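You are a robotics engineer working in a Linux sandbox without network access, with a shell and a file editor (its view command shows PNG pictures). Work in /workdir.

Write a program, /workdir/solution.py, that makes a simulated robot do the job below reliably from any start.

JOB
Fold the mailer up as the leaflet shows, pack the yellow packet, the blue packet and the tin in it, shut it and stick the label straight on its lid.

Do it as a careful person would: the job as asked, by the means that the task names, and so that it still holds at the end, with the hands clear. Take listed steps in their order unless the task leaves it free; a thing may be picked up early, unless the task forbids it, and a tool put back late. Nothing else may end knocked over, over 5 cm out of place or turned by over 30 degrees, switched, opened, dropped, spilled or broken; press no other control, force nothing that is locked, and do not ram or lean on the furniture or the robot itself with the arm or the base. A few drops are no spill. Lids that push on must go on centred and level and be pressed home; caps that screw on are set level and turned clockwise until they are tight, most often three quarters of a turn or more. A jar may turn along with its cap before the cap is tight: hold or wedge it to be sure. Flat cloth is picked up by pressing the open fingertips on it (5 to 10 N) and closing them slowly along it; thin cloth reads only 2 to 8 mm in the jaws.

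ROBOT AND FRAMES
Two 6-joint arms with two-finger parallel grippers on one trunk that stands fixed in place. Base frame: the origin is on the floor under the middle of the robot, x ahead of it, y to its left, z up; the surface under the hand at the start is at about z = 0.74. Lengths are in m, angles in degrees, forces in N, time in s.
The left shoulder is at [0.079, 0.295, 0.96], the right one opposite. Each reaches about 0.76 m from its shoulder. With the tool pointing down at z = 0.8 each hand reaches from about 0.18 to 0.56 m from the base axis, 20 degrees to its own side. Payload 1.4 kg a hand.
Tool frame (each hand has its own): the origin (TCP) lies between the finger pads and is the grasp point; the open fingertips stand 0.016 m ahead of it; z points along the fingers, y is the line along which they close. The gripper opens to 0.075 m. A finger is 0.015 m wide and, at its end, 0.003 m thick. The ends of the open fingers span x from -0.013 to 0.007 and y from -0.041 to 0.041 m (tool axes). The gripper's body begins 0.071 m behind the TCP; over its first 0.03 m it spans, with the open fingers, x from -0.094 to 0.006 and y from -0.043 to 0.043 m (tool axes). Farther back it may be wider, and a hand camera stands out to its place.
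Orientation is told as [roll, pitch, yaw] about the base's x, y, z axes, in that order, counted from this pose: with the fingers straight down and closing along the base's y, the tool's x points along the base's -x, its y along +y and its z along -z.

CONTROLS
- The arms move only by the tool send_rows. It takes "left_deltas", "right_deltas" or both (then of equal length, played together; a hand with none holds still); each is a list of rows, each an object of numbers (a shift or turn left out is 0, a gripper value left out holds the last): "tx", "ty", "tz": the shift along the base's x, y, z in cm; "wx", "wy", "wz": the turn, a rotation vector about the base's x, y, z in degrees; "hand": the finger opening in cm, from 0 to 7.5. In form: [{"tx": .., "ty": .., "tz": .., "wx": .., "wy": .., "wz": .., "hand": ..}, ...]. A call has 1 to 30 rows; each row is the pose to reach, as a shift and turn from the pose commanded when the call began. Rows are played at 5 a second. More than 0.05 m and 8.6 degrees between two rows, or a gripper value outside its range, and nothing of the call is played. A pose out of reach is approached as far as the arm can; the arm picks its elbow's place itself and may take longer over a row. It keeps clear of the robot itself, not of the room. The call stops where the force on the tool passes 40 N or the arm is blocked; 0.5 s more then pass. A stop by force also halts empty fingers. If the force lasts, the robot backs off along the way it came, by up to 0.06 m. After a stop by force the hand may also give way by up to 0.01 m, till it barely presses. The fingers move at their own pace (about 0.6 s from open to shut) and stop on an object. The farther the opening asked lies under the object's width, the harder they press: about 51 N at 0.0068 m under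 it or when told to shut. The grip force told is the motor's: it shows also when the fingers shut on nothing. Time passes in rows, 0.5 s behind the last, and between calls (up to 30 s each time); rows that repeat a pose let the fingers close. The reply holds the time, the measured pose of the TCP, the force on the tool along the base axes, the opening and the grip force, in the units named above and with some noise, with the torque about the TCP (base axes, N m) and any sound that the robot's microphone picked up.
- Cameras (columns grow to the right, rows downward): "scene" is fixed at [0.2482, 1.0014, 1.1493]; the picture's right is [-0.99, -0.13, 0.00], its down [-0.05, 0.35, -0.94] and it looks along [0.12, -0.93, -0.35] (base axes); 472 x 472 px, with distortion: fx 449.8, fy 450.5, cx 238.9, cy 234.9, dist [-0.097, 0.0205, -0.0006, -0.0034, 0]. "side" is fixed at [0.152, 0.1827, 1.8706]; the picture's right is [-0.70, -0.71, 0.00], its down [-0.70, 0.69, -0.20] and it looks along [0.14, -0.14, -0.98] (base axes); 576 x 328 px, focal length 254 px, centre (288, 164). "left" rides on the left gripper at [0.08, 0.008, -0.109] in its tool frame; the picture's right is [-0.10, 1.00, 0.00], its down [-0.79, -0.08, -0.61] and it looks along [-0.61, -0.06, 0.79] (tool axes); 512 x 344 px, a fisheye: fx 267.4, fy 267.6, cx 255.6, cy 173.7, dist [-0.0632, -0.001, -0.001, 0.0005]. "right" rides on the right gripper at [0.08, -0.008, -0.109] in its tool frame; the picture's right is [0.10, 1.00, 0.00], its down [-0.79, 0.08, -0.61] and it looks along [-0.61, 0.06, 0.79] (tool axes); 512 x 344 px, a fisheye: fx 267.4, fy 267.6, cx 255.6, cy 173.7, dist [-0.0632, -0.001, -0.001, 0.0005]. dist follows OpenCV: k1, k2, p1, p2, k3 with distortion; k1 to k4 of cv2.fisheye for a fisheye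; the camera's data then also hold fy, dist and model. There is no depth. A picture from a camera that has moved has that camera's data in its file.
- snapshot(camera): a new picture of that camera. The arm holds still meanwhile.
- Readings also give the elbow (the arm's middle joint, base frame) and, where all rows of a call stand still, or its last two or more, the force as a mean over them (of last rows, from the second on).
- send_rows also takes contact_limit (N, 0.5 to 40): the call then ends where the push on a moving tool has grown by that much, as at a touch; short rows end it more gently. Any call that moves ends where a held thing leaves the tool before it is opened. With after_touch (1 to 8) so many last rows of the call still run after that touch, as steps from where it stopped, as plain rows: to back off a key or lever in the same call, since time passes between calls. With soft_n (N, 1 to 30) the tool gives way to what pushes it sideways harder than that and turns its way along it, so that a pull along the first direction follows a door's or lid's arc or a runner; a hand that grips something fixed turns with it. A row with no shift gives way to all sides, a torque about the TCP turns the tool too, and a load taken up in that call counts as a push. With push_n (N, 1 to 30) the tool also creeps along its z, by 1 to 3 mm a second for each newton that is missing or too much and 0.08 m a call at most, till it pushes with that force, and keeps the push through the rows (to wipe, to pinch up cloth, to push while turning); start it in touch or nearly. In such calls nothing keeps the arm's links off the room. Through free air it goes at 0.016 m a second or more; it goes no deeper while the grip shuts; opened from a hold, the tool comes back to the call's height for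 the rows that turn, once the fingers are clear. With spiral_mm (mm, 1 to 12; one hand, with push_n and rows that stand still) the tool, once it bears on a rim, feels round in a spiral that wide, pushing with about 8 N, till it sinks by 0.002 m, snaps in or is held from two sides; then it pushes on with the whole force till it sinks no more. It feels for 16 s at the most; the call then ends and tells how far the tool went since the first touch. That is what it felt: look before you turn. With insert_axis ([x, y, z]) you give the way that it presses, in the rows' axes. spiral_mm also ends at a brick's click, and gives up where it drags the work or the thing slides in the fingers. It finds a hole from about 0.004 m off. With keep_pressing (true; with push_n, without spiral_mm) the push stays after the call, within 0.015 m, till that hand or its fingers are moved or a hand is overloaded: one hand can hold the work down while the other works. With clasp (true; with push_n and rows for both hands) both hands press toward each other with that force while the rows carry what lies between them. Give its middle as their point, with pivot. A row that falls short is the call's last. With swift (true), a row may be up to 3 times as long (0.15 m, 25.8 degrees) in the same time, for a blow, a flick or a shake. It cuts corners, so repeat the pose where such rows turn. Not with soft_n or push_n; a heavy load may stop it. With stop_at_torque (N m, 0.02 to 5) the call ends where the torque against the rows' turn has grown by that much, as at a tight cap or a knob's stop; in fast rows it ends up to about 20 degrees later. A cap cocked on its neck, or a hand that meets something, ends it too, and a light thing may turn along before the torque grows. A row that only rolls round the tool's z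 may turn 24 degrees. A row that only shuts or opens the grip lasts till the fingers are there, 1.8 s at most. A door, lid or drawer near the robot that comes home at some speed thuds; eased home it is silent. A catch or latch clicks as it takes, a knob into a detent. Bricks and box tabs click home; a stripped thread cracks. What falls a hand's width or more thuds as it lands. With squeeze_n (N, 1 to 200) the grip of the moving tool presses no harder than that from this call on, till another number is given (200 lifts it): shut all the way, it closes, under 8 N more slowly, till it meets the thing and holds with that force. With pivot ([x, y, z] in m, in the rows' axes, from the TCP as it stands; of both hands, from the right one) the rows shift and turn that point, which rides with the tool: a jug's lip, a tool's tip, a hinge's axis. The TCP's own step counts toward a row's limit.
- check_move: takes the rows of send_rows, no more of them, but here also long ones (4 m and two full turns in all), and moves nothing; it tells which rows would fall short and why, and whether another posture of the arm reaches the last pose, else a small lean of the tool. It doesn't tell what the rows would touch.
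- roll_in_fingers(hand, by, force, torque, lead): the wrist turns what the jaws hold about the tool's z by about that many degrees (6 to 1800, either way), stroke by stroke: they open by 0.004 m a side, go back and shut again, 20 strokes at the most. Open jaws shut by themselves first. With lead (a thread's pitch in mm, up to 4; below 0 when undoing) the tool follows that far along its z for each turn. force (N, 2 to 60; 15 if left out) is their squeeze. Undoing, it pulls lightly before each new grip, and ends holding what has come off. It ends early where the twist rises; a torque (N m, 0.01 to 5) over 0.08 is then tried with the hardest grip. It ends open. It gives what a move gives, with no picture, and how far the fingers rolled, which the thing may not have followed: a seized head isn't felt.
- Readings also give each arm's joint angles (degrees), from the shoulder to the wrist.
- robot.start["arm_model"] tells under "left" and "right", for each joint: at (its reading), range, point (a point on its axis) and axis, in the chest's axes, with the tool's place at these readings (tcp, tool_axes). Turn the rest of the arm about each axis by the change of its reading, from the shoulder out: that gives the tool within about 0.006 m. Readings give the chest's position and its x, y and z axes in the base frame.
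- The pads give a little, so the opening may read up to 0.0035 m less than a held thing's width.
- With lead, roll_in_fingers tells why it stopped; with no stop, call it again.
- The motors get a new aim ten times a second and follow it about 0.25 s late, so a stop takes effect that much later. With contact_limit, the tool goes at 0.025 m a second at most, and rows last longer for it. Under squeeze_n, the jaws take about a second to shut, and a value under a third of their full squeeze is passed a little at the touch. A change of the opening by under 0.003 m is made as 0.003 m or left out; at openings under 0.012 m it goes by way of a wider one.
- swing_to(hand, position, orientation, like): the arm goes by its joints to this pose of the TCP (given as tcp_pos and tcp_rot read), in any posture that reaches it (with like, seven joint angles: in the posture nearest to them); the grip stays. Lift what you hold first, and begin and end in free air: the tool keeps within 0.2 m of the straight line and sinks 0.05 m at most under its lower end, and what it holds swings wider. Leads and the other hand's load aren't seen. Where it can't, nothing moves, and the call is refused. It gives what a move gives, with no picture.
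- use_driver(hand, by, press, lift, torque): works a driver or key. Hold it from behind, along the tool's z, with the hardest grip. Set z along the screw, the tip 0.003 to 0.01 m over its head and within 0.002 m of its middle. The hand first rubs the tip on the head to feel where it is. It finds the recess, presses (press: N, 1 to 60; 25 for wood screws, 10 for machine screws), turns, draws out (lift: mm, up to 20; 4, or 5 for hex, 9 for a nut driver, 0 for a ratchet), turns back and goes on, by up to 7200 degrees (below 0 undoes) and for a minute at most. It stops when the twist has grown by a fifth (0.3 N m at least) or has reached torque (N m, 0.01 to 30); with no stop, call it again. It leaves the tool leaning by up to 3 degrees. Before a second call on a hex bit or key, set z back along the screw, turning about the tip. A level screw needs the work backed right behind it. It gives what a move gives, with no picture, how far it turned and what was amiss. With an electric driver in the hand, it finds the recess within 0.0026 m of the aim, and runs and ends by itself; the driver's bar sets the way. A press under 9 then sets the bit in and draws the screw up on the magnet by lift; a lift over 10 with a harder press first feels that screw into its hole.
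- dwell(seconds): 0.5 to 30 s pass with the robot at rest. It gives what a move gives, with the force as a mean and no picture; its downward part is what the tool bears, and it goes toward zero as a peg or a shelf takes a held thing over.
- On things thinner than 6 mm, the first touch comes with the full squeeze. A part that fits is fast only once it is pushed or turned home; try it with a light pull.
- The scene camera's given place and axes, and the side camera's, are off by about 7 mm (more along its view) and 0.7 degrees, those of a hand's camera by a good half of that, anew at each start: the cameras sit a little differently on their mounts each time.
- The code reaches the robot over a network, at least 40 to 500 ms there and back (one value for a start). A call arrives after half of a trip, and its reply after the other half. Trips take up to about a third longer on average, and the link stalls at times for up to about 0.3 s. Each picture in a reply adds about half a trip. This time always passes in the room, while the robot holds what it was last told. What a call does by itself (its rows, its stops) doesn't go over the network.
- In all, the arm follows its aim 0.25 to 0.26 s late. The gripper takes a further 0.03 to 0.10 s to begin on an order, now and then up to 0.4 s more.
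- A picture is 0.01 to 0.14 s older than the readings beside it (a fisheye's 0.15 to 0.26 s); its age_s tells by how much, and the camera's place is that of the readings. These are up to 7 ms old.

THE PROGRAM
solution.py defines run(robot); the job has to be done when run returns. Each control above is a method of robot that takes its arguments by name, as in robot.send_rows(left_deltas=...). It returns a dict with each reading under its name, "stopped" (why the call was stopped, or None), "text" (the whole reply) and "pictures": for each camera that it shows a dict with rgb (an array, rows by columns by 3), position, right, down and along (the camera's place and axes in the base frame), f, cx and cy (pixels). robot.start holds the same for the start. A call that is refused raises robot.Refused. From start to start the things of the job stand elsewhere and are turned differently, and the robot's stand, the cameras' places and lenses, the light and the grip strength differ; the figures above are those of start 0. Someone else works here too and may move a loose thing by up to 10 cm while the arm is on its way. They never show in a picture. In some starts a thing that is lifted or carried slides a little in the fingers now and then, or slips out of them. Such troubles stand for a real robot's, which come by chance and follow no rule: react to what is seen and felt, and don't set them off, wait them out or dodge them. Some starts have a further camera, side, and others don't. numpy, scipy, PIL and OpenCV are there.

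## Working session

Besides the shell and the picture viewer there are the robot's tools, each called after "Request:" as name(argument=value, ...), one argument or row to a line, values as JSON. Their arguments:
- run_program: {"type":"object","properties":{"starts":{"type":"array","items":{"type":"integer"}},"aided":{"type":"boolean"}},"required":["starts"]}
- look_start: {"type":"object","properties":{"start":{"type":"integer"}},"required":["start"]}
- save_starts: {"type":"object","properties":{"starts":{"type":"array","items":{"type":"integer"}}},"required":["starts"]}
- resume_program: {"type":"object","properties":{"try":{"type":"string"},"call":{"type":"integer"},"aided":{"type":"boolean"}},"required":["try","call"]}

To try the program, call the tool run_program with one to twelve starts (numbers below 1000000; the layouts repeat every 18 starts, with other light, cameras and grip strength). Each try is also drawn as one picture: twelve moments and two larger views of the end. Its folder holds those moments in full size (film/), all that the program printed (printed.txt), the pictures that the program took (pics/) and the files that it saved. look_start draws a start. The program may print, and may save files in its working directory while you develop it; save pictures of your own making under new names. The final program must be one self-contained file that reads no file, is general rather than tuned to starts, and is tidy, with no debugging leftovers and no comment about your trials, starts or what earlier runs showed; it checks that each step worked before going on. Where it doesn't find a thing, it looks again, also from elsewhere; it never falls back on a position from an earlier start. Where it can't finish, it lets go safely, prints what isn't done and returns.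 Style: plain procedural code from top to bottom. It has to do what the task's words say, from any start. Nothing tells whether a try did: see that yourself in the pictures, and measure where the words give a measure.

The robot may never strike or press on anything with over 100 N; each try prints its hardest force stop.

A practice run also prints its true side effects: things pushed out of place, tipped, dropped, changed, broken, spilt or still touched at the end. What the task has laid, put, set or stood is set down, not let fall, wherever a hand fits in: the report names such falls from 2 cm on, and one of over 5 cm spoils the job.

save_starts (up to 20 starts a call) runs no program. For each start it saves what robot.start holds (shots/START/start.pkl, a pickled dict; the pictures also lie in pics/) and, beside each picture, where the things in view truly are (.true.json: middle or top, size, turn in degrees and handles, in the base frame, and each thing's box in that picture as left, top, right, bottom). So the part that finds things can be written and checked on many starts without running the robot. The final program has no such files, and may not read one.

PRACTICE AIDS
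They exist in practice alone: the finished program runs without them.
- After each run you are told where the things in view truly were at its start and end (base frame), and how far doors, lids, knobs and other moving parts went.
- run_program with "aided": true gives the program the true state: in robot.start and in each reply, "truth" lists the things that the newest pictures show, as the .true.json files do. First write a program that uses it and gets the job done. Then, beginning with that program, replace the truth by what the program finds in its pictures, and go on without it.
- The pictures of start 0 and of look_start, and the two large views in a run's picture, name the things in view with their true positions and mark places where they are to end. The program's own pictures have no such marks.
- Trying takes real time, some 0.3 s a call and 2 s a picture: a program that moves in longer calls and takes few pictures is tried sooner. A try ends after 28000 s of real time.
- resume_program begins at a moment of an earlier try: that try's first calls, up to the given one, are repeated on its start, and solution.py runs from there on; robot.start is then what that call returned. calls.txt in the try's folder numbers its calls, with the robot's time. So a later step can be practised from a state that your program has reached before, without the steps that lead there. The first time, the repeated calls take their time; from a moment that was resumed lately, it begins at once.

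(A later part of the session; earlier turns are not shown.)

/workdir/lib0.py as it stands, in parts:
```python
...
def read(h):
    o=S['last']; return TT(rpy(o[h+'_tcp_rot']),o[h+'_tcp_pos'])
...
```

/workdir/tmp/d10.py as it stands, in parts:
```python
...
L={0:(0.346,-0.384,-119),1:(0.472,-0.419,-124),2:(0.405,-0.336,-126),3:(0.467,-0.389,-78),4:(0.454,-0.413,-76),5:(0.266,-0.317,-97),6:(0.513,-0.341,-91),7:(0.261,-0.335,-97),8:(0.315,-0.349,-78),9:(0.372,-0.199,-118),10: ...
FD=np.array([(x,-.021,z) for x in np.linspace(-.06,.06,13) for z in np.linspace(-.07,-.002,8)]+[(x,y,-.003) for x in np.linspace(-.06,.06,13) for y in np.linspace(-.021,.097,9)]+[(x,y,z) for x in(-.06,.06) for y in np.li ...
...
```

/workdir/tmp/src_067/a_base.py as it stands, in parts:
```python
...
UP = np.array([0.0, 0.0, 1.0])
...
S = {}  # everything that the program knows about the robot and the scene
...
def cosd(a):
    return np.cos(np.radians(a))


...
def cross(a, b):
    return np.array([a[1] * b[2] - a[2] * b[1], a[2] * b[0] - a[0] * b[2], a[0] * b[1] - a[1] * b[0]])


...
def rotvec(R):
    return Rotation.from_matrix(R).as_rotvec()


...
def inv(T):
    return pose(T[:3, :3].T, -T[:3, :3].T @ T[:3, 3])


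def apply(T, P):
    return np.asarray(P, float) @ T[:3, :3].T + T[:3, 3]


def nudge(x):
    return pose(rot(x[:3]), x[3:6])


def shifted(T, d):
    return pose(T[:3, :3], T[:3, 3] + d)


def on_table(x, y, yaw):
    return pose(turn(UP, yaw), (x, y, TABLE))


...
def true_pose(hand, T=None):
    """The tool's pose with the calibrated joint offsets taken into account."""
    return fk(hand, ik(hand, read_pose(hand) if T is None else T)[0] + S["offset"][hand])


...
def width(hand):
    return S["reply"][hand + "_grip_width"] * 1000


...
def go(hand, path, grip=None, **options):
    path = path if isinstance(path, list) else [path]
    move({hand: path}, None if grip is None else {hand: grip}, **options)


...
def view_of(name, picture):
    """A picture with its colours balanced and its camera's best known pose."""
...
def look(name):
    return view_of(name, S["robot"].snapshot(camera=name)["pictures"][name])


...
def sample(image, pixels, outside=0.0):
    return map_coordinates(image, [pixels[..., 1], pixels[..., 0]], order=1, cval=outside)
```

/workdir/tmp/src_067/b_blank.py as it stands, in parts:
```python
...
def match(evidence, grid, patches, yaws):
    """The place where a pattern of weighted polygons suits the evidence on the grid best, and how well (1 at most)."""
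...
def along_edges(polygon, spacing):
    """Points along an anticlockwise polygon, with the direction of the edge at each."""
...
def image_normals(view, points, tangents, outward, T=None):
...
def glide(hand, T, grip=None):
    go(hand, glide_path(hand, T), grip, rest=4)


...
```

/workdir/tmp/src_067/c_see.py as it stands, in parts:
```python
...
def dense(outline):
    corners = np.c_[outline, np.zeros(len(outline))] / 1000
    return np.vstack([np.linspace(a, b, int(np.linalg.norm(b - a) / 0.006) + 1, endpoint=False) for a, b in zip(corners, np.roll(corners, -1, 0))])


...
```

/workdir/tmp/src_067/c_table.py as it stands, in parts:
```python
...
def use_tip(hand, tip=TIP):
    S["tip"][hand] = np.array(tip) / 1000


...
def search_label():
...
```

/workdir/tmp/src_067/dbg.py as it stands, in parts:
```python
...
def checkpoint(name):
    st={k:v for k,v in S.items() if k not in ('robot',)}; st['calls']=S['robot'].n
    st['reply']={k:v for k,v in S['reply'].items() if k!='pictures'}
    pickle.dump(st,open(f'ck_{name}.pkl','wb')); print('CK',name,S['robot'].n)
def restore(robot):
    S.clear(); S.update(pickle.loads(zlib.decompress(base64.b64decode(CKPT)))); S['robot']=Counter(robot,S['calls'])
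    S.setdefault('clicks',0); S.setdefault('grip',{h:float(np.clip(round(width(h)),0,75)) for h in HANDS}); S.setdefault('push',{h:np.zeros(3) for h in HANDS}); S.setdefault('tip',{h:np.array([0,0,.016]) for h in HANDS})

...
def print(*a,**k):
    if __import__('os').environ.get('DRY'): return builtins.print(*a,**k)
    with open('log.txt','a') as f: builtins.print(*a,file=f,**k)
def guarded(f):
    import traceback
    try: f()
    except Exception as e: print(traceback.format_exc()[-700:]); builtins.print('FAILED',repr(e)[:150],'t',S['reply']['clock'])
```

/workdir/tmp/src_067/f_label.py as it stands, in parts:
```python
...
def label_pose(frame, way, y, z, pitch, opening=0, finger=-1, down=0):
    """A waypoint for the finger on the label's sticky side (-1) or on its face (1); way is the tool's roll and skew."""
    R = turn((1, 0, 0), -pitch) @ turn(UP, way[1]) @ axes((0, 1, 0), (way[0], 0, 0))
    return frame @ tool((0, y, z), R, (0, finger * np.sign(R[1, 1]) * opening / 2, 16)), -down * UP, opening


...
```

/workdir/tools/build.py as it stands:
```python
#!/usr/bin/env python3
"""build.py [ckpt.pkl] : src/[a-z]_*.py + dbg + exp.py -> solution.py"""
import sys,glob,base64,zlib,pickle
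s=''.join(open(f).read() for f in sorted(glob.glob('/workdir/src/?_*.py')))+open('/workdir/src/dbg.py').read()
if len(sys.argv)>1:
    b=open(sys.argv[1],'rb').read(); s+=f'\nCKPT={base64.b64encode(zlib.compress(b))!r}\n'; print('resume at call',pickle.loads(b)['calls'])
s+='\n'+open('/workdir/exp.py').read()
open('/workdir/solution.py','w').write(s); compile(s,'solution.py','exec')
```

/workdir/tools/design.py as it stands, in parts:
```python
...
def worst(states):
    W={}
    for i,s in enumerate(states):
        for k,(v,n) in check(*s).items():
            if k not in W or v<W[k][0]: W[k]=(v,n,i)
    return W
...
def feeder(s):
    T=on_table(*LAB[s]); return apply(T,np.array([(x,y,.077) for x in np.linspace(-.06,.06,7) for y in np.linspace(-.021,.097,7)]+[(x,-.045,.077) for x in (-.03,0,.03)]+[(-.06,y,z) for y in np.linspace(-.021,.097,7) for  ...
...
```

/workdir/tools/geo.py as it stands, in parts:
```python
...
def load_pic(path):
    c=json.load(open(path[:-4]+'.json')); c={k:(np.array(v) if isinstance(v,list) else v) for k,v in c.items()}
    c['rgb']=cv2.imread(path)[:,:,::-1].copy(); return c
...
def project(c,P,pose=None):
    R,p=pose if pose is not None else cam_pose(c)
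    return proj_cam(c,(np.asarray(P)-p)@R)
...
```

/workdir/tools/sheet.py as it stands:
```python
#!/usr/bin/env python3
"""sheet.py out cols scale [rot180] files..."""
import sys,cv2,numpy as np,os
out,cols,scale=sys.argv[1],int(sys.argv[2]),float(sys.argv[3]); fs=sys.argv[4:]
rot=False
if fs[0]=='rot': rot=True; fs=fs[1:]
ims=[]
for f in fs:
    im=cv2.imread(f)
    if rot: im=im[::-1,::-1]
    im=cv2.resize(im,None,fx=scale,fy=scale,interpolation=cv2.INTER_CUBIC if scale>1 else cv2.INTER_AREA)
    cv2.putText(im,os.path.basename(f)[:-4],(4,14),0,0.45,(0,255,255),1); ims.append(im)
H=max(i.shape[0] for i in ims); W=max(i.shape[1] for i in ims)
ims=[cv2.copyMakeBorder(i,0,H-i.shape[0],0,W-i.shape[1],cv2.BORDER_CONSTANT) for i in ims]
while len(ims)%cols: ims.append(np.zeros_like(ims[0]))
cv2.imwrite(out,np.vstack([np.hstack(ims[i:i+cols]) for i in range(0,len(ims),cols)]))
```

```bash
cd /workdir; a=$(ls runs/067_start122/pics/*_right.png | tail -7 | head -3); b=$(ls runs/067_start127/pics/*_right.png | tail -7| head -3); c=$(ls runs/067_start130/pics/*_right.png | tail -7| head -3); echo $a $b $c; python3 tools/sheet.py tmp/a.png 3 0.9 $a $b $c
```

```text
runs/067_start122/pics/542_right.png runs/067_start122/pics/544_right.png runs/067_start122/pics/547_right.png runs/067_start127/pics/550_right.png runs/067_start127/pics/552_right.png runs/067_start127/pics/555_right.png runs/067_start130/pics/557_right.png runs/067_start130/pics/559_right.png runs/067_start130/pics/562_right.png
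```

View /workdir/tmp/a.png

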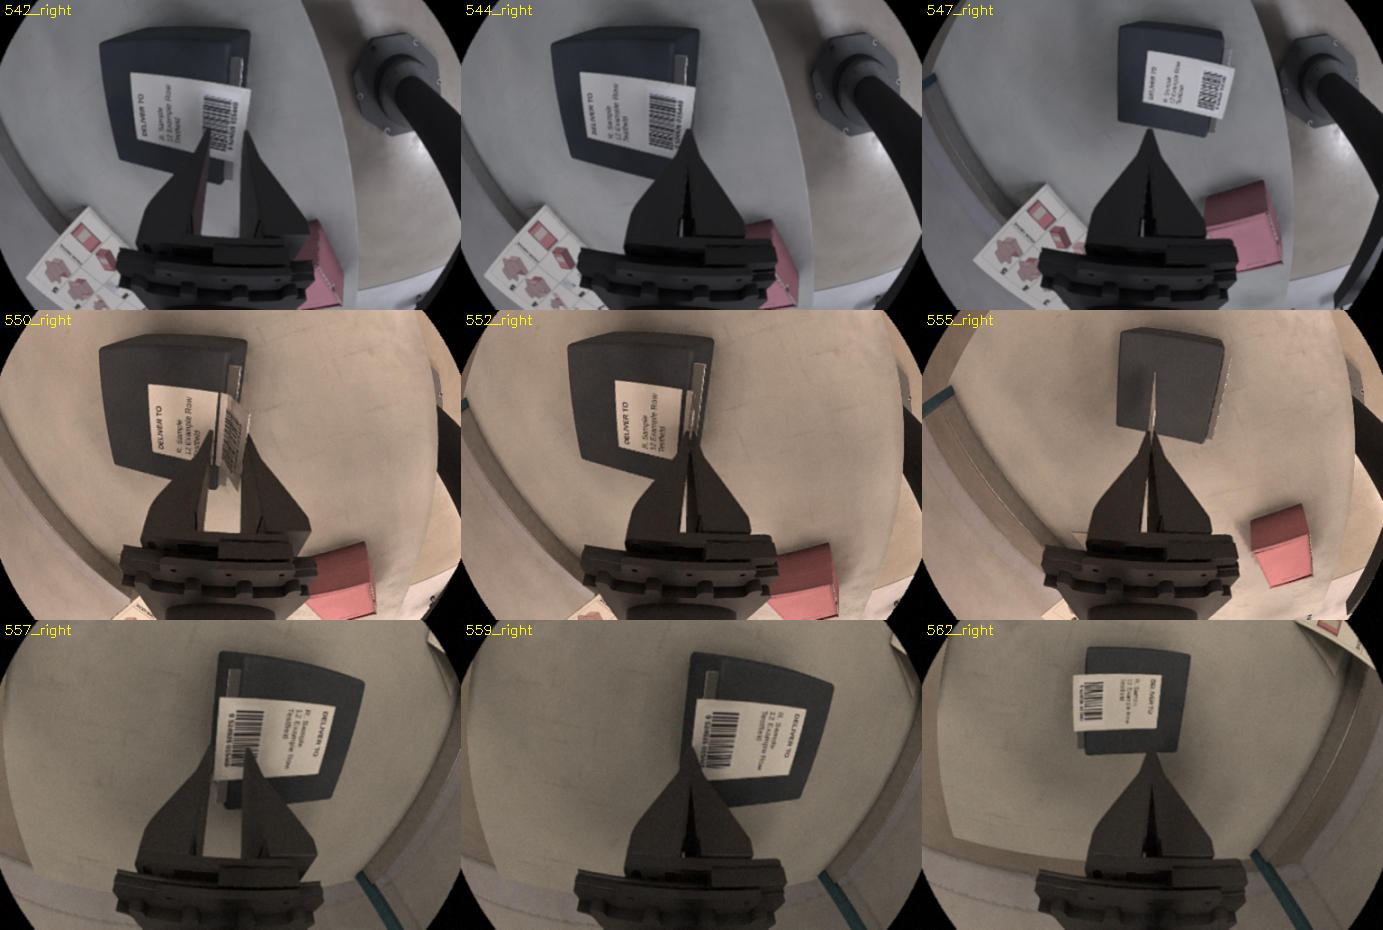

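```bash
cd /workdir; cat >> src/dbg.py <<'EOF'
def lab2(tag):
    t=[x for x in S.get('truth') or [] if x['name']=='label']; F=S['feeder']; R=inv(F)@true_pose('right'); w=width('right'); sg=np.sign(R[1,1])
    n,f=(apply(R,(0,k*sg*w/2000,.016))*1000 for k in(-1,1))
    if t and 'l0' not in S: S['l0']=on_table(*t[0]['centre'][:2],t[0]['yaw'])
    print(tag,'t%.0f w%.1f near %.0f,%.1f,%.1f far %.0f,%.0f'%(S['reply']['clock'],w,*n,*f[1:]),*(['lab',np.round(apply(inv(S['l0']),t[0]['centre'])*1000-[0,0,75]),t[0]['yaw'],t[0]['tilt'],np.round(np.array(t[0]['foot_top_z'])*1000-815)] if t else []))
EOF
cat > exp.py <<'EOF'
def run(robot):
    restore(robot)
    def job():
        search_label(); search_label(); way=(1,0)
        def near(y, z, opening): return label_pose(S["feeder"], way, y, z, 76, opening)
        use_tip("right")
        glide("right", near(-50, 45, 70)[0], 70); look('right'); lab2('hover'); checkpoint('hover')
        go("right", [near(-50, 5, 70), near(-50, -9, 70)], step=0.008); look('right'); lab2('down')
        P=np.array([(-50,-9,70),(-42,-5,64),(-36,5,50),(-29,10,34),(-28,10,20)])
        for u in np.arange(.5,4.1,.25):
            go('right',near(*(np.interp(u,range(5),c) for c in P.T)),step=.002); look('right'); lab2('u%.2f'%u)
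    guarded(job)
EOF
python3 tools/build.py runs/067_start122/ck_cal.pkl
```

```text
resume at call 42
```

Request:
resume_program(
  try="067_start122",
  call=42,
  aided=true,
)

```text
start 122: the program ran to its end; ended at 170 s after 38 calls; force stops 0; side effects: rm label is still touched; picture: runs/068_start122/film.png
truly, at the start (base frame, m): mailer middle [0.451, -0.053, 0.741], turned -71.0 degrees; packet middle [0.453, 0.265, 0.748], turned -93.0 degrees; mailer inside top [0.455, -0.052, 0.743], turned -71.0 degrees; packet middle [0.615, 0.383, 0.748], turned 1.0 degrees; tin middle [0.639, 0.274, 0.748], turned -78.0 degrees; label middle [0.442, -0.359, 0.815], turned -119.0 degrees; label feeder middle [0.476, -0.378, 0.777], turned -119.0 degrees; mailer right inner wall middle [0.517, -0.249, 0.741], turned to 0.0 degrees (shut 90.0, open 0.0); mailer right front ear middle [0.402, -0.187, 0.741], turned to -0.0 degrees (shut 90.0, open 0.0); mailer right wall top middle [0.505, -0.212, 0.741], turned to 0.0 degrees (shut 90.0, open 0.0); mailer right outer wall middle [0.492, -0.174, 0.741], turned to -0.0 degrees (shut 90.0, open 0.0); mailer left inner wall middle [0.385, 0.143, 0.741], turned to 0.0 degrees (shut 90.0, open 0.0)
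truly, at the end (base frame, m): mailer middle [0.451, -0.053, 0.741], turned -71.0 degrees; packet middle [0.453, 0.265, 0.748], turned -93.0 degrees; mailer inside top [0.455, -0.052, 0.743], turned -71.0 degrees; packet middle [0.615, 0.383, 0.748], turned 1.0 degrees; tin middle [0.639, 0.274, 0.748], turned -78.0 degrees; label middle [0.448, -0.362, 0.827], turned -119.0 degrees; label feeder middle [0.476, -0.378, 0.777], turned -119.0 degrees; mailer right inner wall middle [0.517, -0.249, 0.741], turned to 0.0 degrees (shut 90.0, open 0.0); mailer right wall top middle [0.505, -0.212, 0.741], turned to 0.0 degrees (shut 90.0, open 0.0); mailer right front ear middle [0.402, -0.187, 0.741], turned to -0.0 degrees (shut 90.0, open 0.0); mailer right outer wall middle [0.492, -0.174, 0.741], turned to -0.0 degrees (shut 90.0, open 0.0); mailer right back ear middle [0.571, -0.13, 0.741], turned to 0.0 degrees (shut 90.0, open 0.0); mailer front wall middle [0.366, -0.082, 0.741], turned to -0.0 degrees (shut 90.0, open 0.0); mailer right lid wing middle [0.655, -0.097, 0.741], turned to 0.0 degrees (shut 90.0, open 0.0); mailer back wall middle [0.537, -0.024, 0.741], turned to -0.0 degrees (shut 90.0, open 0.0); mailer left inner wall middle [0.385, 0.143, 0.741], turned to 0.0 degrees (shut 90.0, open 0.0)
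truly, parts that move: mailer right inner wall turns from 90 (shut) to 0 (open) degrees: 0 at the start, 0 to 0 on the way, 0 at the end; mailer right front ear turns from 90 (shut) to 0 (open) degrees: -0 at the start, -0 to -0 on the way, -0 at the end; mailer right wall top turns from 90 (shut) to 0 (open) degrees: 0 at the start, 0 to 0 on the way, 0 at the end; mailer right outer wall turns from 90 (shut) to 0 (open) degrees: -0 at the start, -0 to -0 on the way, -0 at the end; mailer left inner wall turns from 90 (shut) to 0 (open) degrees: 0 at the start, 0 to 0 on the way, 0 at the end; mailer left wall top turns from 90 (shut) to 0 (open) degrees: 0 at the start, 0 to 0 on the way, 0 at the end; mailer front wall turns from 90 (shut) to 0 (open) degrees: -0 at the start, -0 to -0 on the way, -0 at the end; mailer left outer wall turns from 90 (shut) to 0 (open) degrees: -0 at the start, -0 to -0 on the way, -0 at the end
```

```bash
cd /workdir; cat runs/068_start122/log.txt | cut -c1-150; ls runs/068_start122/pics/*.png | wc -l;  python3 tools/sheet.py tmp/a.png 4 0.7 $(ls runs/068_start122/pics/*_right.png | tail -17 | sed -n '1p;2p;4p;6p;8p;10p;12p;17p')
```

```text
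see label [   0.43    -0.364 -118.5  ] err 2,1,1.0
see label [   0.43    -0.367 -118.5  ] err 4,2,1.0
hover t131 w70.0 near -1,-50.8,44.2 far 17,61 lab [ 0.  0. -0.] -119.0 0 [-1.  1.]
CK hover 48
down t134 w70.0 near 0,-49.4,-9.7 far 19,7 lab [ 0.  0. -0.] -119.0 0 [-1.  1.]
u0.50 t137 w67.1 near 2,-46.4,-8.5 far 19,8 lab [ 0.  0. -0.] -119.0 0 [-1.  1.]
u0.75 t139 w67.1 near 2,-45.1,-7.3 far 20,9 lab [ 0.  0. -0.] -119.0 0 [-1.  1.]
u1.00 t141 w64.0 near 3,-43.9,-6.2 far 18,9 lab [ 0.  0. -0.] -119.0 0 [0. 1.]
u1.25 t144 w60.1 near 3,-44.2,-4.8 far 14,9 lab [ 0.  0. -0.] -119.0 0 [0. 1.]
u1.50 t146 w57.1 near 3,-44.4,-2.6 far 11,10 lab [0. 0. 1.] -119.0 0 [0. 2.]
u1.75 t149 w54.0 near 2,-42.2,2.1 far 10,14 lab [0. 1. 5.] -119.0 0 [ 0. 10.]
u2.00 t151 w51.1 near 1,-38.7,4.4 far 11,16 lab [-0.  2.  8.] -119.0 0 [ 0. 17.]
u2.25 t153 w46.2 near 0,-35.4,5.5 far 9,17 lab [ 0.  4. 10.] -119.0 0 [ 0. 20.]
u2.50 t156 w42.1 near 1,-34.7,6.4 far 6,16 lab [-0.  4. 11.] -119.0 0 [ 0. 21.]
u2.75 t158 w38.2 near 0,-32.5,8.6 far 5,18 lab [ 0.  6. 12.] -119.0 0 [ 0. 23.]
u3.00 t160 w34.2 near 1,-31.6,9.2 far 2,17 lab [ 0.  6. 12.] -119.0 0 [ 0. 24.]
u3.25 t163 w30.2 near -0,-29.8,10.0 far -0,17 lab [-0.  7. 13.] -119.0 0 [ 0. 25.]
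u3.50 t165 w27.2 near 0,-30.8,9.5 far -4,16 lab [-0.  7. 12.] -119.0 0 [ 0. 25.]
u3.75 t167 w23.2 near 0,-30.4,9.7 far -8,15 lab [-0.  7. 12.] -119.0 0 [ 0. 25.]
u4.00 t170 w20.2 near 0,-29.8,10.0 far -10,15 lab [-0.  7. 12.] -119.0 0 [ 0. 25.]
19
```

View /workdir/tmp/a.png

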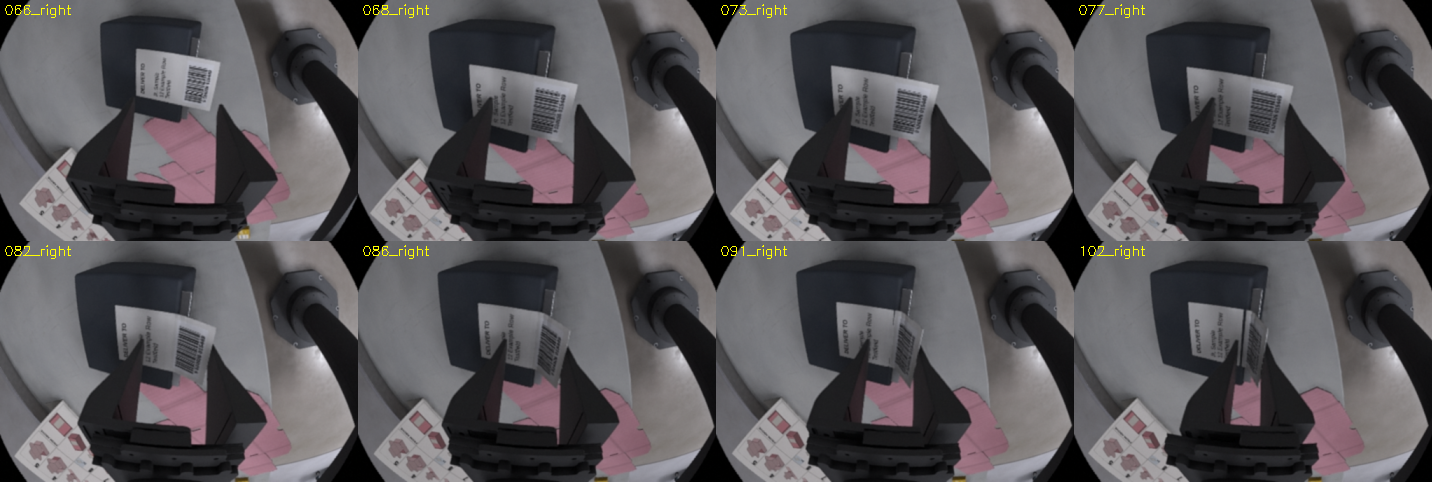

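```bash
cd /workdir; cat > tmp/d23.py <<'EOF'
import sys; sys.path.insert(0,'/workdir/tools'); sys.path.insert(0,'/workdir/tmp')
from design import *
from d10 import L,FD
for s in range(18):
    S['feeder']=shifted(on_table(*L[s]),UP*.075); line='%d %s '%(s,L[s])
    for pitch in (35,45,55,62,70,76):
        best=[]
        for way in [(r,k) for r in(1,-1) for k in range(-20,21,5)]:
            a=1/np.tan(np.radians(pitch)); d=min(70*cosd(pitch)-6,14)
            Ts=[label_pose(S['feeder'],way,y,z,pitch,w)[0] for y,z,w in((-52-a*30,30,70),(-52+a*d,-d,70),(-30,6,0),(10,90,0))]
            W=worst([(on_table(2,2,0),{},{'right':(T,70)}) for T in Ts])
            m=min(W['r joint'][0]-8,(W['r plate'][0]-28)/2,(W['r own'][0]-30)/2)
            best.append((min(m,10)-.1*abs(way[1]),way,m))
        b=max(best); line+=' |%d:%d,%d %.0f'%(pitch,*b[1],b[2])
    print(line)
EOF
python3 tmp/d23.py
```

```text
0 (0.346, -0.384, -119)  |35:1,-15 -8 |45:1,-15 6 |55:1,-5 11 |62:1,0 14 |70:1,0 21 |76:1,0 27
1 (0.472, -0.419, -124)  |35:1,0 17 |45:1,0 28 |55:1,0 38 |62:1,0 45 |70:1,0 34 |76:1,0 25
2 (0.405, -0.336, -126)  |35:1,0 13 |45:1,0 22 |55:1,0 28 |62:1,0 33 |70:1,0 36 |76:1,0 29
3 (0.467, -0.389, -78)  |35:-1,0 22 |45:-1,0 31 |55:-1,0 40 |62:-1,0 45 |70:-1,0 33 |76:-1,0 25
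4 (0.454, -0.413, -76)  |35:-1,0 27 |45:-1,0 35 |55:-1,0 42 |62:-1,0 43 |70:-1,0 32 |76:-1,0 24
5 (0.266, -0.317, -97)  |35:1,-10 -28 |45:1,-5 -22 |55:1,-5 -16 |62:1,0 -13 |70:1,-20 -6 |76:1,0 -6
6 (0.513, -0.341, -91)  |35:-1,0 13 |45:1,0 21 |55:1,0 21 |62:1,0 21 |70:1,0 21 |76:1,0 21
7 (0.261, -0.335, -97)  |35:-1,10 -28 |45:1,-10 -22 |55:1,-15 -17 |62:1,0 -14 |70:1,-20 -9 |76:1,0 -8
8 (0.315, -0.349, -78)  |35:-1,20 -17 |45:-1,0 -10 |55:-1,0 4 |62:-1,0 10 |70:-1,0 16 |76:-1,0 19
9 (0.372, -0.199, -118)  |35:1,-20 8 |45:1,0 10 |55:1,0 21 |62:1,0 29 |70:1,0 31 |76:1,0 26
10 (0.268, -0.288, -102)  |35:1,5 -28 |45:1,5 -22 |55:1,0 -16 |62:1,-20 -9 |70:1,-20 -4 |76:1,-20 -1
11 (0.467, -0.322, -115)  |35:1,0 18 |45:1,0 27 |55:1,0 36 |62:1,0 42 |70:1,0 35 |76:1,0 26
12 (0.418, -0.37, -119)  |35:1,-5 11 |45:1,0 15 |55:1,0 24 |62:1,0 30 |70:1,0 38 |76:1,0 30
13 (0.399, -0.279, -112)  |35:1,0 10 |45:1,0 16 |55:1,0 23 |62:1,0 29 |70:1,0 36 |76:1,0 30
14 (0.442, -0.36, -119)  |35:1,0 12 |45:1,0 21 |55:1,0 30 |62:1,0 36 |70:1,0 37 |76:1,0 28
15 (0.566, -0.298, -123)  |35:1,0 36 |45:1,0 45 |55:1,0 39 |62:1,0 28 |70:1,0 12 |76:1,10 16
16 (0.425, -0.234, -127)  |35:1,0 20 |45:1,0 36 |55:1,0 42 |62:1,0 35 |70:1,0 28 |76:1,0 22
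17 (0.532, -0.321, -107)  |35:1,0 23 |45:1,0 35 |55:1,0 40 |62:1,0 41 |70:1,0 31 |76:1,0 20
```

```bash
cd /workdir; cat tools/geo.py | head -30; cat > tmp/l1.py <<'EOF'
import sys,pickle,glob,json; sys.path.insert(0,'/workdir/tools'); sys.path.insert(0,'/workdir/tmp')
from design import *
from geo import load_pic
def fit_label(view, place):
    """The label's pose from its three edges on the dark feeder."""
    points, tangents = along_edges(np.array([(-30, -45), (30, -45), (30, 45), (-30, 45)]) / 1000, 0.003)
    keep = points[:, 1] > -0.017
    points, tangents = (np.c_[v, np.zeros(len(v))][keep] for v in (points, tangents))
    for reach in (30, 15, 6, 3):
        camera = inv(place) @ view["pose"]
        pixels, normals = image_normals(view, points, tangents, np.cross(tangents, UP), camera)
        steps = np.arange(-reach - 2, reach + 2.1, 0.25)
        light = sample(view["light"], pixels[:, None] + normals[:, None] * steps[:, None])
        dark = np.minimum.accumulate(np.maximum.accumulate(light[:, ::-1], 1)[:, ::-1], 1)
        drop = light[:, :-16] - light[:, 16:]
        j = drop.argmax(1)
        good = drop.max(1) > 0.5 * np.percentile(light, 90)
        target = pixels + normals * steps[8:-8][j, None]
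        def misfit(x):
            errors = ((project(view, points, inv(nudge(x)) @ camera) - target) * normals).sum(1)
            return np.r_[errors[good], x[:2] * 300, x[5] * 300]
        fit = least_squares(misfit, np.zeros(6), loss="cauchy", f_scale=reach / 3, x_scale=0.01)
        place = place @ nudge(fit.x)
    return place, (abs(fit.fun[:-3]) < 1.2).sum() / len(points)
if __name__=='__main__':
  ims=[]
  for s in (122,124,126,130,127,128,129,131):
    d=f'/workdir/runs/067_start{s}'; S.update(pickle.load(open(d+'/ck_pushed.pkl','rb')))
    f=sorted(glob.glob(d+'/pics/*_right.png'))[-8]; v=view_of('right',load_pic(f))
    P,share=fit_label(v,S['feeder']); D=inv(S['feeder'])@P
    print(s,'share %.2f'%share,D[:3,3]*1000,np.degrees(rotvec(D[:3,:3])))
    im=v['rgb'].copy()
    for T,c in((S['feeder'],(255,0,0)),(P,(0,255,0))): cv2.polylines(im,[project(v,apply(T,dense([(-30, -45), (30, -45), (30, 45), (-30, 45)]))).round().astype(np.int32)],True,c)
    ims.append(im[:230,90:420,::-1])
  cv2.imwrite('/workdir/tmp/a.png',np.vstack([np.hstack(ims[:4]),np.hstack(ims[4:])]))
EOF
python3 tmp/l1.py
```

```text
import numpy as np, cv2, json, pickle, glob
from scipy.spatial.transform import Rotation as Rot
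def load_pic(path):
    c=json.load(open(path[:-4]+'.json')); c={k:(np.array(v) if isinstance(v,list) else v) for k,v in c.items()}
    c['rgb']=cv2.imread(path)[:,:,::-1].copy(); return c
def cam_pose(c):
    R=np.stack([c['right'],c['down'],c['along']],1); U,_,V=np.linalg.svd(R); return U@V,np.array(c['position'],float)
def proj_cam(c,P):
    x,y,z=P[...,0],P[...,1],P[...,2]; fx=c['f']; fy=c.get('fy',fx); m=c.get('model')
    if m=='fisheye':
        r=np.hypot(x,y)+1e-12; t=np.arctan2(r,z); k=c['dist']; t2=t*t
        s=t*(1+t2*(k[0]+t2*(k[1]+t2*(k[2]+t2*k[3]))))/r; u,v=x*s,y*s
    else:
        z=np.maximum(z,1e-6); u,v=x/z,y/z
        if m=='radial':
            k1,k2,p1,p2,k3=c['dist']; r2=u*u+v*v; s=1+r2*(k1+r2*(k2+r2*k3))
            u,v=u*s+2*p1*u*v+p2*(r2+2*u*u),v*s+p1*(r2+2*v*v)+2*p2*u*v
    return np.stack([fx*u+c['cx'],fy*v+c['cy']],-1)
def project(c,P,pose=None):
    R,p=pose if pose is not None else cam_pose(c)
    return proj_cam(c,(np.asarray(P)-p)@R)
def Rz(d): return Rot.from_euler('z',d,degrees=True).as_matrix()
def truth(s):
    th={}
    for f in glob.glob(f'/workdir/shots/{s}/pics/*.true.json'):
        for x in json.load(open(f))['things']:
            n=x['name']
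            if n=='packet' and n in th and th[n]['centre']!=x['centre']: n='packet2'
            th[n]=x
    return th
122 share 1.00 [-2.4  0.8 -1.4] [-0.  -0.   2.4]
124 share 0.98 [-2.  -0.6 -2.3] [-0.  -0.1  1.7]
126 share 0.98 [-3.6 -0.3  0.3] [-0.  -0.   1.3]
130 share 1.00 [-1.   0.7 -0.3] [-0.   0.  -0.4]
127 share 0.98 [-3.5  0.2 -1.7] [-0.  -0.   0.2]
128 share 0.98 [-2.9 -0.5 -2.6] [-0.1 -0.1  0.8]
129 share 1.00 [-1.4  4.7 -1.4] [ 0.  -0.  -0.3]
131 share 0.98 [-1.9  2.5 -0.1] [-0.  -0.1  0.7]
```

View /workdir/tmp/a.png

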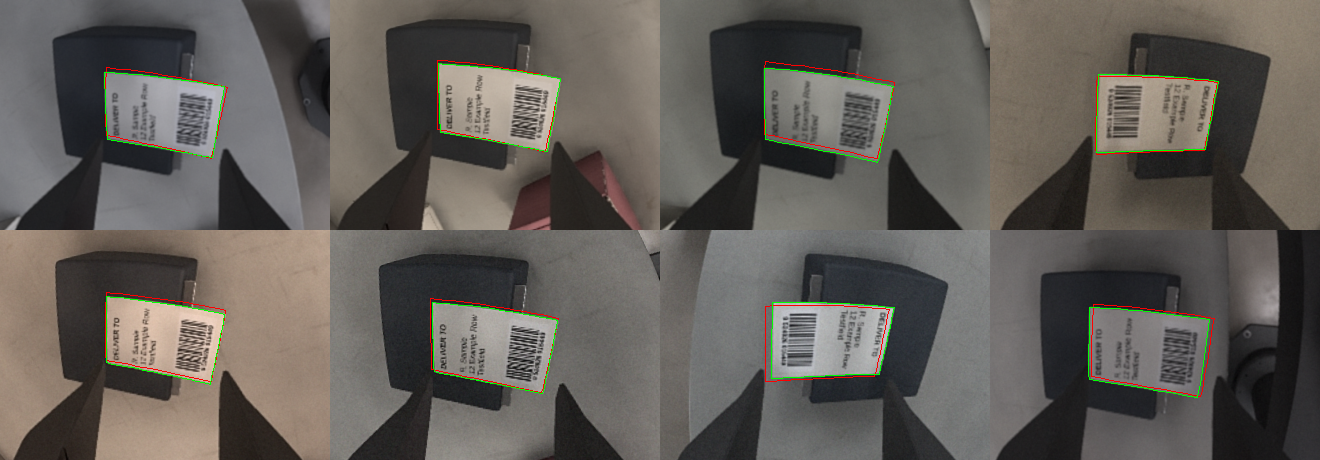

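```bash
cd /workdir; N=60 W=170 tools/lg 067 123 "CK clear" ZZZ 'stroke|LOC|LIMIT|landed|clasped|led' | sed 's/np.float64//g' | awk 'NR<=34'; echo; N=40 W=150 tools/lg 067 125 "CK lean" ZZZ
```

```text
stroke [   0.501    0.021 -130.024] [  0.418   0.061 -28.756] {'left': ((-137.5, 86, 0), -1), 'right': ((137.5, 86, 180), 1)}
LOC 1 t268 share 0.74 doubt 1.0 moved 2,2,0 err 1.8,1.5,0.2 t0 
landed l t274 -136,81,3 e 2,-5,-2 F -1,-0,5 w15.9  |491 23 741 -130 t0
landed r t274 143,83,0 e 6,-2,-2 F 1,-1,4 w16.2  |491 23 741 -130 t0
clasped l t276 -127,83,4 e 3,-2,-1 F -3,2,2 w16.2  |491 22 741 -130 t0
clasped r t276 130,83,1 e 0,-2,-2 F 5,-1,3 w16.5  |491 22 741 -130 t0
led l t280 -127,86,3 e 3,1,-2 F -3,2,1 w16.2  |447 71 741 -129 t0
led r t280 130,92,1 e 0,7,-1 F 2,1,1 w16.5  |447 71 741 -129 t0
led l t283 -128,87,2 e 2,2,-2 F -3,2,2 w16.2  |401 124 741 -129 t0
led r t283 128,93,2 e -1,8,-0 F 2,1,4 w16.5  |401 124 741 -129 t0
led l t286 -126,87,1 e 3,2,-3 F -2,2,1 w16.2  |384 119 742 -110 t0
led r t286 130,72,3 e 1,-13,-1 F 3,-1,3 w16.5  |384 119 742 -110 t0
led l t289 -129,87,0 e 0,2,-2 F -1,1,0 w16.2  |381 102 741 -86 t0
led r t289 125,73,4 e -5,-12,-0 F 1,-1,4 w16.5  |381 102 741 -86 t0
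led l t292 -127,89,-0 e 2,4,-3 F -1,1,-0 w16.2  |390 82 742 -62 t0
led r t292 126,80,5 e -3,-5,0 F 2,-2,5 w16.5  |390 82 742 -62 t0
led l t296 -128,89,-1 e 2,4,-3 F -2,0,-0 w16.2  |400 67 741 -38 t0
led r t296 126,80,5 e -4,-5,0 F -0,-7,6 w16.5  |400 67 741 -38 t0
led l t298 -128,88,-1 e 2,3,-3 F -1,1,0 w16.2  |403 64 742 -34 t0
led r t298 126,80,7 e -3,-5,1 F 4,2,5 w16.5  |403 64 742 -34 t0
LIMIT right -17 [ 31.  77.  14.  56.  67. -21.]
LOC 2 t302 share 0.93 doubt 1.0 moved -3,2,-4 err -0.7,1.1,-0.1 t0 
stroke [  0.417   0.064 -33.077] [0.444 0.055 5.   ] {'left': ((-42, 297.5, 270), -1), 'right': ((-42, -126, 90), 1)}
LIMIT right -17 [ 31.  77.  14.  56.  67. -21.]
LOC 3 t311 share 0.83 doubt 1.0 moved -2,1,0 err -3.0,2.0,0.1 t0 
landed l t317 -49,295,1 e -6,-2,-3 F -0,-1,3 w15.9  |407 64 742 -33 t0
landed r t317 -43,-131,2 e -0,-5,0 F -0,-1,5 w16.2  |407 64 742 -33 t0
clasped l t319 -49,286,1 e -6,-3,-3 F 1,4,2 w16.2  |407 63 742 -33 t0
clasped r t319 -43,-120,2 e 0,-2,0 F 1,-4,4 w16.5  |407 63 742 -33 t0
led l t323 -40,277,-1 e 3,-13,-3 F -2,-1,0 w15.9  |423 64 742 -29 t0
led r t323 -41,-105,2 e 2,13,-0 F -1,-1,0 w16.2  |423 64 742 -29 t0
led l t326 -44,280,-1 e -1,-10,-3 F 1,-0,1 w15.9  |440 62 742 -24 t0
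led r t326 -49,-104,2 e -6,14,-1 F -2,-1,0 w16.2  |440 62 742 -24 t0
LOC 4 t331 share 0.92 doubt 1.1 moved 4,6,-29 err -2.7,0.7,-0.6 t0 

CK lean 359
see yellow packet [ 0.359  0.518 88.603] err 7,7,0.2
picked l t654 -434,-1,3 e -0,-1,-2 F -0,0,0 w44.5 rwt=89 row=90 rfe=90 riw=90 rbe=90 lid=-24 fw=90 bw=89 |411 82 741 -84 t0
set l t670 -2,-3,6 e -2,-3,-2 F 1,1,5 w44.5 fw=90 bw=89 liw=92 low=90 lfe=90 lbe=90 riw=90 lwt=88 row=90 rfe=90 |411 82 741 -84 t0
packed l t675 -273,1,76 e -3,1,1 F 1,-1,2 w54.5 lwt=88 rwt=89 low=90 lbe=90 liw=92 lfe=90 row=90 rfe=90 |410 82 741 -83 t0
LOC 32 t675 share 0.83 doubt 1.5 moved -3,-1,0 err -1.9,-1.1,-0.0 t0 lid -23(1)/nan
see tin [ 0.557  0.502 59.931] err 5,7,0.5
picked l t692 -390,195,2 e -2,-2,-4 F -0,1,0 w0.0 rwt=89 row=90 rfe=90 riw=90 rbe=90 lid=-24 fw=90 bw=89 |410 82 741 -83 t0
see tin [ 0.6    0.577 59.534] err 5,6,0.1
see blue packet [ 0.493  0.545 58.325] err 5,6,0.9
see tin [ 0.601  0.577 59.744] err 4,5,0.3
see tin [ 0.524  0.536 59.744] err 1,3,0.3
see blue packet [ 0.474  0.542 59.931] err -2,3,0.5
see tin [ 0.525  0.541 60.593] err 5,5,1.2
see blue packet [ 0.475  0.549 59.982] err 5,6,0.6
see tin [ 0.525  0.54  60.593] err 5,5,1.2
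see blue packet [ 0.474  0.548 60.255] err 4,6,0.8
see tin [ 0.522  0.537 59.744] err 0,6,0.3
picked l t762 -430,167,17 e -1,0,12 F 1,-1,6 w75.0 rwt=89 row=90 rfe=90 riw=90 rbe=90 lid=-24 fw=90 bw=89 |410 82 741 -83 t0
see tin [ 0.525  0.541 60.376] err 5,5,1.0
see blue packet [ 0.474  0.549 61.26 ] err 5,7,1.8
see tin [ 0.523  0.538 59.931] err 2,6,0.5
picked l t774 -436,161,18 e -2,-0,12 F 0,-0,6 w75.0 rwt=89 row=90 rfe=90 riw=90 rbe=90 lid=-24 fw=90 bw=89 |410 82 741 -83 t0
see tin [ 0.525  0.54  60.018] err 5,5,0.6
see blue packet [ 0.475  0.549 60.255] err 4,7,0.8
see tin [ 0.522  0.538 60.255] err 1,6,0.8
picked l t786 -425,174,18 e -1,0,12 F 1,-2,6 w75.0 rwt=89 row=90 rfe=90 riw=90 rbe=90 lid=-24 fw=90 bw=89 |410 82 741 -83 t0
see tin [ 0.525  0.541 60.524] err 5,5,1.1
see blue packet [ 0.475  0.549 60.255] err 5,7,0.8
see tin [ 0.523  0.538 60.255] err 2,6,0.8
picked l t798 -432,169,18 e -2,1,12 F 0,0,6 w75.0 rwt=89 row=90 rfe=90 riw=90 rbe=90 lid=-24 fw=90 bw=89 |410 82 741 -83 t0
see tin [ 0.526  0.541 60.642] err 5,4,1.2
see blue packet [ 0.475  0.55  60.945] err 4,7,1.5
see tin [ 0.522  0.538 59.534] err 1,6,0.1
picked l t811 -431,167,18 e -2,0,12 F 0,2,6 w75.0 rwt=89 row=90 rfe=90 riw=90 rbe=90 lid=-24 fw=90 bw=89 |410 82 741 -83 t0
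see tin [ 0.525  0.541 60.751] err 5,4,1.3
see blue packet [ 0.475  0.55  61.26 ] err 4,7,1.8
see tin [ 0.522  0.538 59.744] err 2,6,0.3
picked l t823 -436,161,18 e -2,-0,12 F -0,0,6 w75.0 rwt=89 row=90 rfe=90 riw=90 rbe=90 lid=-24 fw=90 bw=89 |410 82 741 -83 t0
see tin [ 0.525  0.54  60.593] err 5,4,1.2
```

```bash
cd /workdir; python3 - <<'EOF'
import re,glob,numpy as np
for f in sorted(glob.glob('runs/06[237]_start*/log.txt')):
    out=[]; last={}; prev=''
    for l in open(f):
        m=re.match(r'LOC (\d+) t(\d+).*moved (-?\d+),(-?\d+),(-?\d+)',l)
        if m and (np.hypot(int(m[3]),int(m[4]))>22 or abs(int(m[5]))>12): out.append(f'box t{m[2]} {m[3]},{m[4]},{m[5]} after {prev}')
        m=re.match(r'see (.*?) \[\s*(\S+)\s+(\S+)',l)
        if m:
            p=np.array([float(m[2]),float(m[3])])
            if m[1] in last and np.linalg.norm(p-last[m[1]])>.025 and not prev.startswith('set') and not (p[1]>.44 and 0): out.append(f'{m[1][:3]} {np.round((p-last[m[1]])*1000)} after {prev}')
            last[m[1]]=p
        elif not l.startswith(('!!','  ','LOC','#DBG l')): prev=' '.join(l.split()[:3])
    print(f[5:17],'; '.join(out)[:330])
EOF
```

```text
062_start100 box t208 -12,10,-29 after led r t205; box t224 -15,-18,-12 after led r t221; box t239 -17,-19,-14 after led r t236; box t254 -15,-20,-13 after led r t251; box t268 -15,-21,-12 after led r t266; box t283 -18,-21,-15 after led r t280; box t298 -18,-21,-14 after led r t295; box t314 -18,-21,-15 after led r t310; box t328 -15,-20,-1
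062_start101 
062_start102 box t186 6,-5,17 after led r t183; box t229 -14,10,13 after led r t226; box t243 -17,12,13 after led r t240; box t283 -14,15,14 after led r t279; box t297 -15,16,14 after led r t294; box t312 -14,17,11 after led r t309
062_start103 box t228 -58,63,-28 after led r t225
062_start104 box t521 24,-67,5 after ears r t521
062_start105 box t291 -24,-21,-13 after led r t287; box t309 -24,-25,-13 after led r t305; box t327 -24,-25,-15 after led r t323; box t345 -23,-25,-14 after led r t341; box t363 -22,-26,-14 after led r t359; box t381 -15,-25,-11 after led r t377; box t399 -17,-26,-15 after led r t395; box t417 -15,-26,-15 after led r t413; box t435 -14,-27,-
062_start106 box t258 -27,-11,-15 after led r t255; box t275 -21,-8,-11 after led r t272; box t290 -26,-6,-14 after led r t287; box t305 -28,-6,-14 after led r t302; box t321 -25,-1,-13 after led r t318; box t336 -25,1,-13 after led r t333; box t351 -29,4,-18 after led r t348; box t367 -26,1,-14 after led r t364; box t382 -26,1,-13 after led
062_start107 tin [-81. -13.] after work [0.4347 0.1
062_start108 box t219 -13,20,2 after #DBG stop right; box t234 9,-23,3 after led r t231; box t248 4,-40,3 after led r t245; box t263 -17,-39,-9 after led r t260; box t278 -18,-38,-9 after led r t275; box t294 -19,-38,-9 after led r t290; box t309 -19,-38,-9 after led r t306; box t324 -19,-38,-9 after led r t321; box t339 -17,-34,-8 after led
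062_start109 yel [-54.  57.] after picked l t239; box t348 17,25,15 after led r t344; box t368 17,25,14 after led r t365; box t389 14,22,10 after led r t386; box t430 17,18,16 after led r t427; box t450 14,15,14 after led r t447; box t471 13,12,17 after led r t467; box t491 15,19,15 after led r t488; box t511 13,19,13 after led r t508
062_start110 box t227 -63,61,45 after led r t224; box t252 -21,78,38 after #DBG stop right; box t272 -0,37,5 after #DBG stop right; box t292 5,54,25 after #DBG stop right; box t310 -17,14,-6 after #DBG stop right; box t344 5,22,10 after led r t340; box t360 6,27,11 after led r t357; box t393 10,23,12 after led r t390
062_start117 box t176 -5,34,23 after led r t173; box t209 12,26,10 after led r t206; box t259 -2,31,11 after led r t256; box t276 2,31,11 after led r t272; box t292 6,31,11 after led r t288; box t308 8,31,11 after led r t305; box t324 9,31,10 after led r t321
063_start111 tin [-44.  -2.] after picked l t205; tin [-26.   2.] after picked l t296
063_start112 tin [ 32. -70.] after picked l t151; box t399 47,16,3 after CK held 202
063_start113 yel [-70. -22.] after picked l t173
063_start114 
063_start115 box t249 -21,61,-40 after led r t245; box t425 36,-7,3 after CK held 207
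063_start116 
063_start118 
063_start119 
063_start120 box t358 35,8,12 after CK held 178
063_start121 
067_start122 box t1079 7,24,-1 after CK shut 487
067_start123 box t331 4,6,-29 after led r t326; box t355 8,2,-27 after led r t351; box t381 13,-1,-24 after led r t376; box t406 13,-2,-21 after led r t401; box t429 15,-1,-19 after led r t425; box t453 13,-1,-16 after led r t448; box t475 8,-0,-13 after led r t470
067_start124 box t886 3,25,-3 after CK shut 490
067_start125 tin [-80. -14.] after work [0.4347 0.1; tin [43. 75.] after picked l t692; tin [-77. -41.] after picked l t692
067_start126 box t866 7,24,-1 after CK shut 482
067_start127 box t958 7,27,-3 after CK shut 498
067_start128 tin [-63. -57.] after picked l t149; box t941 5,26,-4 after CK shut 527
067_start129 box t977 14,40,-8 after CK shut 506
067_start130 box t880 9,40,-8 after CK shut 506
067_start131 box t827 9,42,-7 after CK shut 464
```

```bash
cd /workdir; N=200 W=130 tools/lg 067 123 "CK clear" ZZZ 'stroke|LOC' | sed 's/np.float64//g' | cut -c1-150 | tail -26 | grep -E 'stroke|moved' | sed 's/share.*moved/moved/' | paste -sd' ' | sed 's/stroke/\nstroke/g' | cut -c1-230
```

```text
LOC 3 t311 moved -2,1,0 err -3.0,2.0,0.1 t0  LOC 4 t331 moved 4,6,-29 err -2.7,0.7,-0.6 t0  
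stroke [  0.448   0.061 -23.648] [0.444 0.055 5.   ] {'left': ((-42, 297.5, 270), -1), 'right': ((-42, -126, 90), 1)} LOC 5 t336 moved 0,0,0 err -2.3,0.8,-0.5 t0  LOC 6 t355 moved 8,2,-27 err -1.7,0.3,-0.5 t0  
stroke [  0.451   0.057 -21.557] [0.444 0.055 5.   ] {'left': ((-42, 297.5, 270), -1), 'right': ((-42, -126, 90), 1)} LOC 7 t361 moved -0,1,0 err -1.9,0.9,-0.4 t0  LOC 8 t381 moved 13,-1,-24 err -2.0,0.1,-0.5 t0  
stroke [  0.457   0.055 -18.538] [0.444 0.055 5.   ] {'left': ((-42, 297.5, 270), -1), 'right': ((-42, -126, 90), 1)} LOC 9 t386 moved 0,0,0 err -1.6,0.5,-0.4 t0  LOC 10 t406 moved 13,-2,-21 err -2.4,0.6,-0.2 t0  
stroke [  0.457   0.055 -16.213] [0.444 0.055 5.   ] {'left': ((-42, 297.5, 270), -1), 'right': ((-42, -126, 90), 1)} LOC 11 t411 moved 0,0,0 err -2.1,0.6,0.1 t0  LOC 12 t429 moved 15,-1,-19 err -2.1,0.1,0.1 t0  
stroke [  0.459   0.055 -13.932] [0.444 0.055 5.   ] {'left': ((-42, 297.5, 270), -1), 'right': ((-42, -126, 90), 1)} LOC 13 t435 moved 0,0,0 err -1.7,0.6,0.4 t0  LOC 14 t453 moved 13,-1,-16 err -1.7,0.5,0.2 t0  
stroke [  0.457   0.055 -10.81 ] [0.444 0.055 5.   ] {'left': ((-42, 297.5, 270), -1), 'right': ((-42, -126, 90), 1)} LOC 15 t458 moved 0,0,0 err -1.6,0.6,0.4 t0  LOC 16 t475 moved 8,-0,-13 err -1.7,0.2,0.2 t0  
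stroke [ 0.452  0.056 -7.795] [0.444 0.055 5.   ] {'left': ((-42, 297.5, 270), -1), 'right': ((-42, -126, 90), 1)} LOC 17 t480 moved 0,-0,0 err -1.5,-0.1,0.4 t0  LOC 18 t496 moved 4,1,-8 err -1.4,1.2,-0.3 t0  
stroke [ 0.448  0.057 -3.314] [0.444 0.055 5.   ] {'left': ((-42, 297.5, 270), -1), 'right': ((-42, -126, 90), 1)} LOC 19 t500 moved -0,-0,0 err -1.5,1.1,-0.2 t0  LOC 20 t515 moved -0,-1,-3 err -0.8,2.7,-0.6 t0 
```

```bash
cd /workdir; python3 - <<'EOF'
import re,glob,numpy as np
for f in sorted(glob.glob('runs/06[37]_start*/log.txt')):
    t=open(f).read().split('CK turned')[0].replace('np.float64',''); out=[]
    for s in t.split('#DBG stroke')[1:4]:
        h=re.match(r"\s*\[(.*?)\] \[(.*?)\] \{'left': \(\((.*?)\), (-?1)\), 'right': \(\((.*?)\), (-?1)\)",s); a,b=(np.array(h[i].split(),float) for i in(1,2))
        L=re.findall(r'LOC.*moved (-?\d+),(-?\d+),(-?\d+)',s); n=len(re.findall('led l',s))
        out.append('%s/%s,%s %.0f>%.0f %s'%(h[3].replace(' ','').rsplit(',',1)[0],h[4],h[6],a[2],b[2],','.join(L[-1])))
    print(f[14:17],' | '.join(out))
EOF
```

```text
111 
112 -137.5,86/-1,1 -80>-19 3,6,-3 | -42,297.5/-1,1 -21>5 -4,3,-3
113 143.5,188/1,-1 6>5 -4,-3,-2
114 -137.5,86/-1,1 -80>-30 3,5,-3 | -42,297.5/-1,1 -33>5 -7,2,-4
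115 -137.5,86/-1,1 -123>-10 -21,61,-40 | 42,297.5/-1,1 -50>5 -10,3,-4
116 -137.5,86/-1,1 -68>-29 3,7,-3 | -42,297.5/-1,1 -32>5 6,3,-12 | -42,297.5/-1,1 -7>5 -2,-0,-2
118 -137.5,86/-1,1 -88>-10 -2,2,-4 | -42,297.5/-1,1 -14>5 -6,-2,-3
119 137.5,86/-1,1 61>56 0,-6,2 | 137.5,-86/-1,1 58>29 5,-3,3 | 42,297.5/-1,1 32>5 -0,-1,3
120 137.5,-86/-1,1 94>20 3,-4,3 | 42,297.5/-1,1 23>5 3,-2,4
121 -42,297.5/-1,1 -43>5 -8,1,-3
122 -137.5,86/-1,1 -71>-33 2,6,-3 | 42,297.5/-1,1 -36>5 -9,3,-3
123 -137.5,86/-1,1 -130>-29 -3,2,-4 | -42,297.5/-1,1 -33>5 4,6,-29 | -42,297.5/-1,1 -24>5 8,2,-27
124 -137.5,86/-1,1 -58>-14 4,8,-4 | 42,297.5/-1,1 -18>5 -8,2,-3
125 137.5,-86/-1,1 67>24 4,-1,3 | 42,297.5/-1,1 27>5 -2,-2,3
126 42,297.5/-1,1 -28>5 -6,4,-4
127 137.5,-86/-1,1 128>20 14,5,12 | 42,297.5/-1,1 32>5 1,-4,3
128 42,-126/-1,1 143>143 -6,6,0 | 143.5,188/1,1 144>144 -7,4,-0 | 137.5,86/-1,1 143>30 11,10,9
129 -137.5,86/-1,1 -90>-30 4,8,-3 | 42,297.5/-1,1 -33>5 -9,8,-4
130 -137.5,86/-1,1 -80>-19 2,3,-2 | -42,297.5/-1,1 -21>5 6,5,-9 | -42,297.5/-1,1 -4>5 -2,3,-2
131 143.5,188/1,-1 5>5 -3,-2,-1
```

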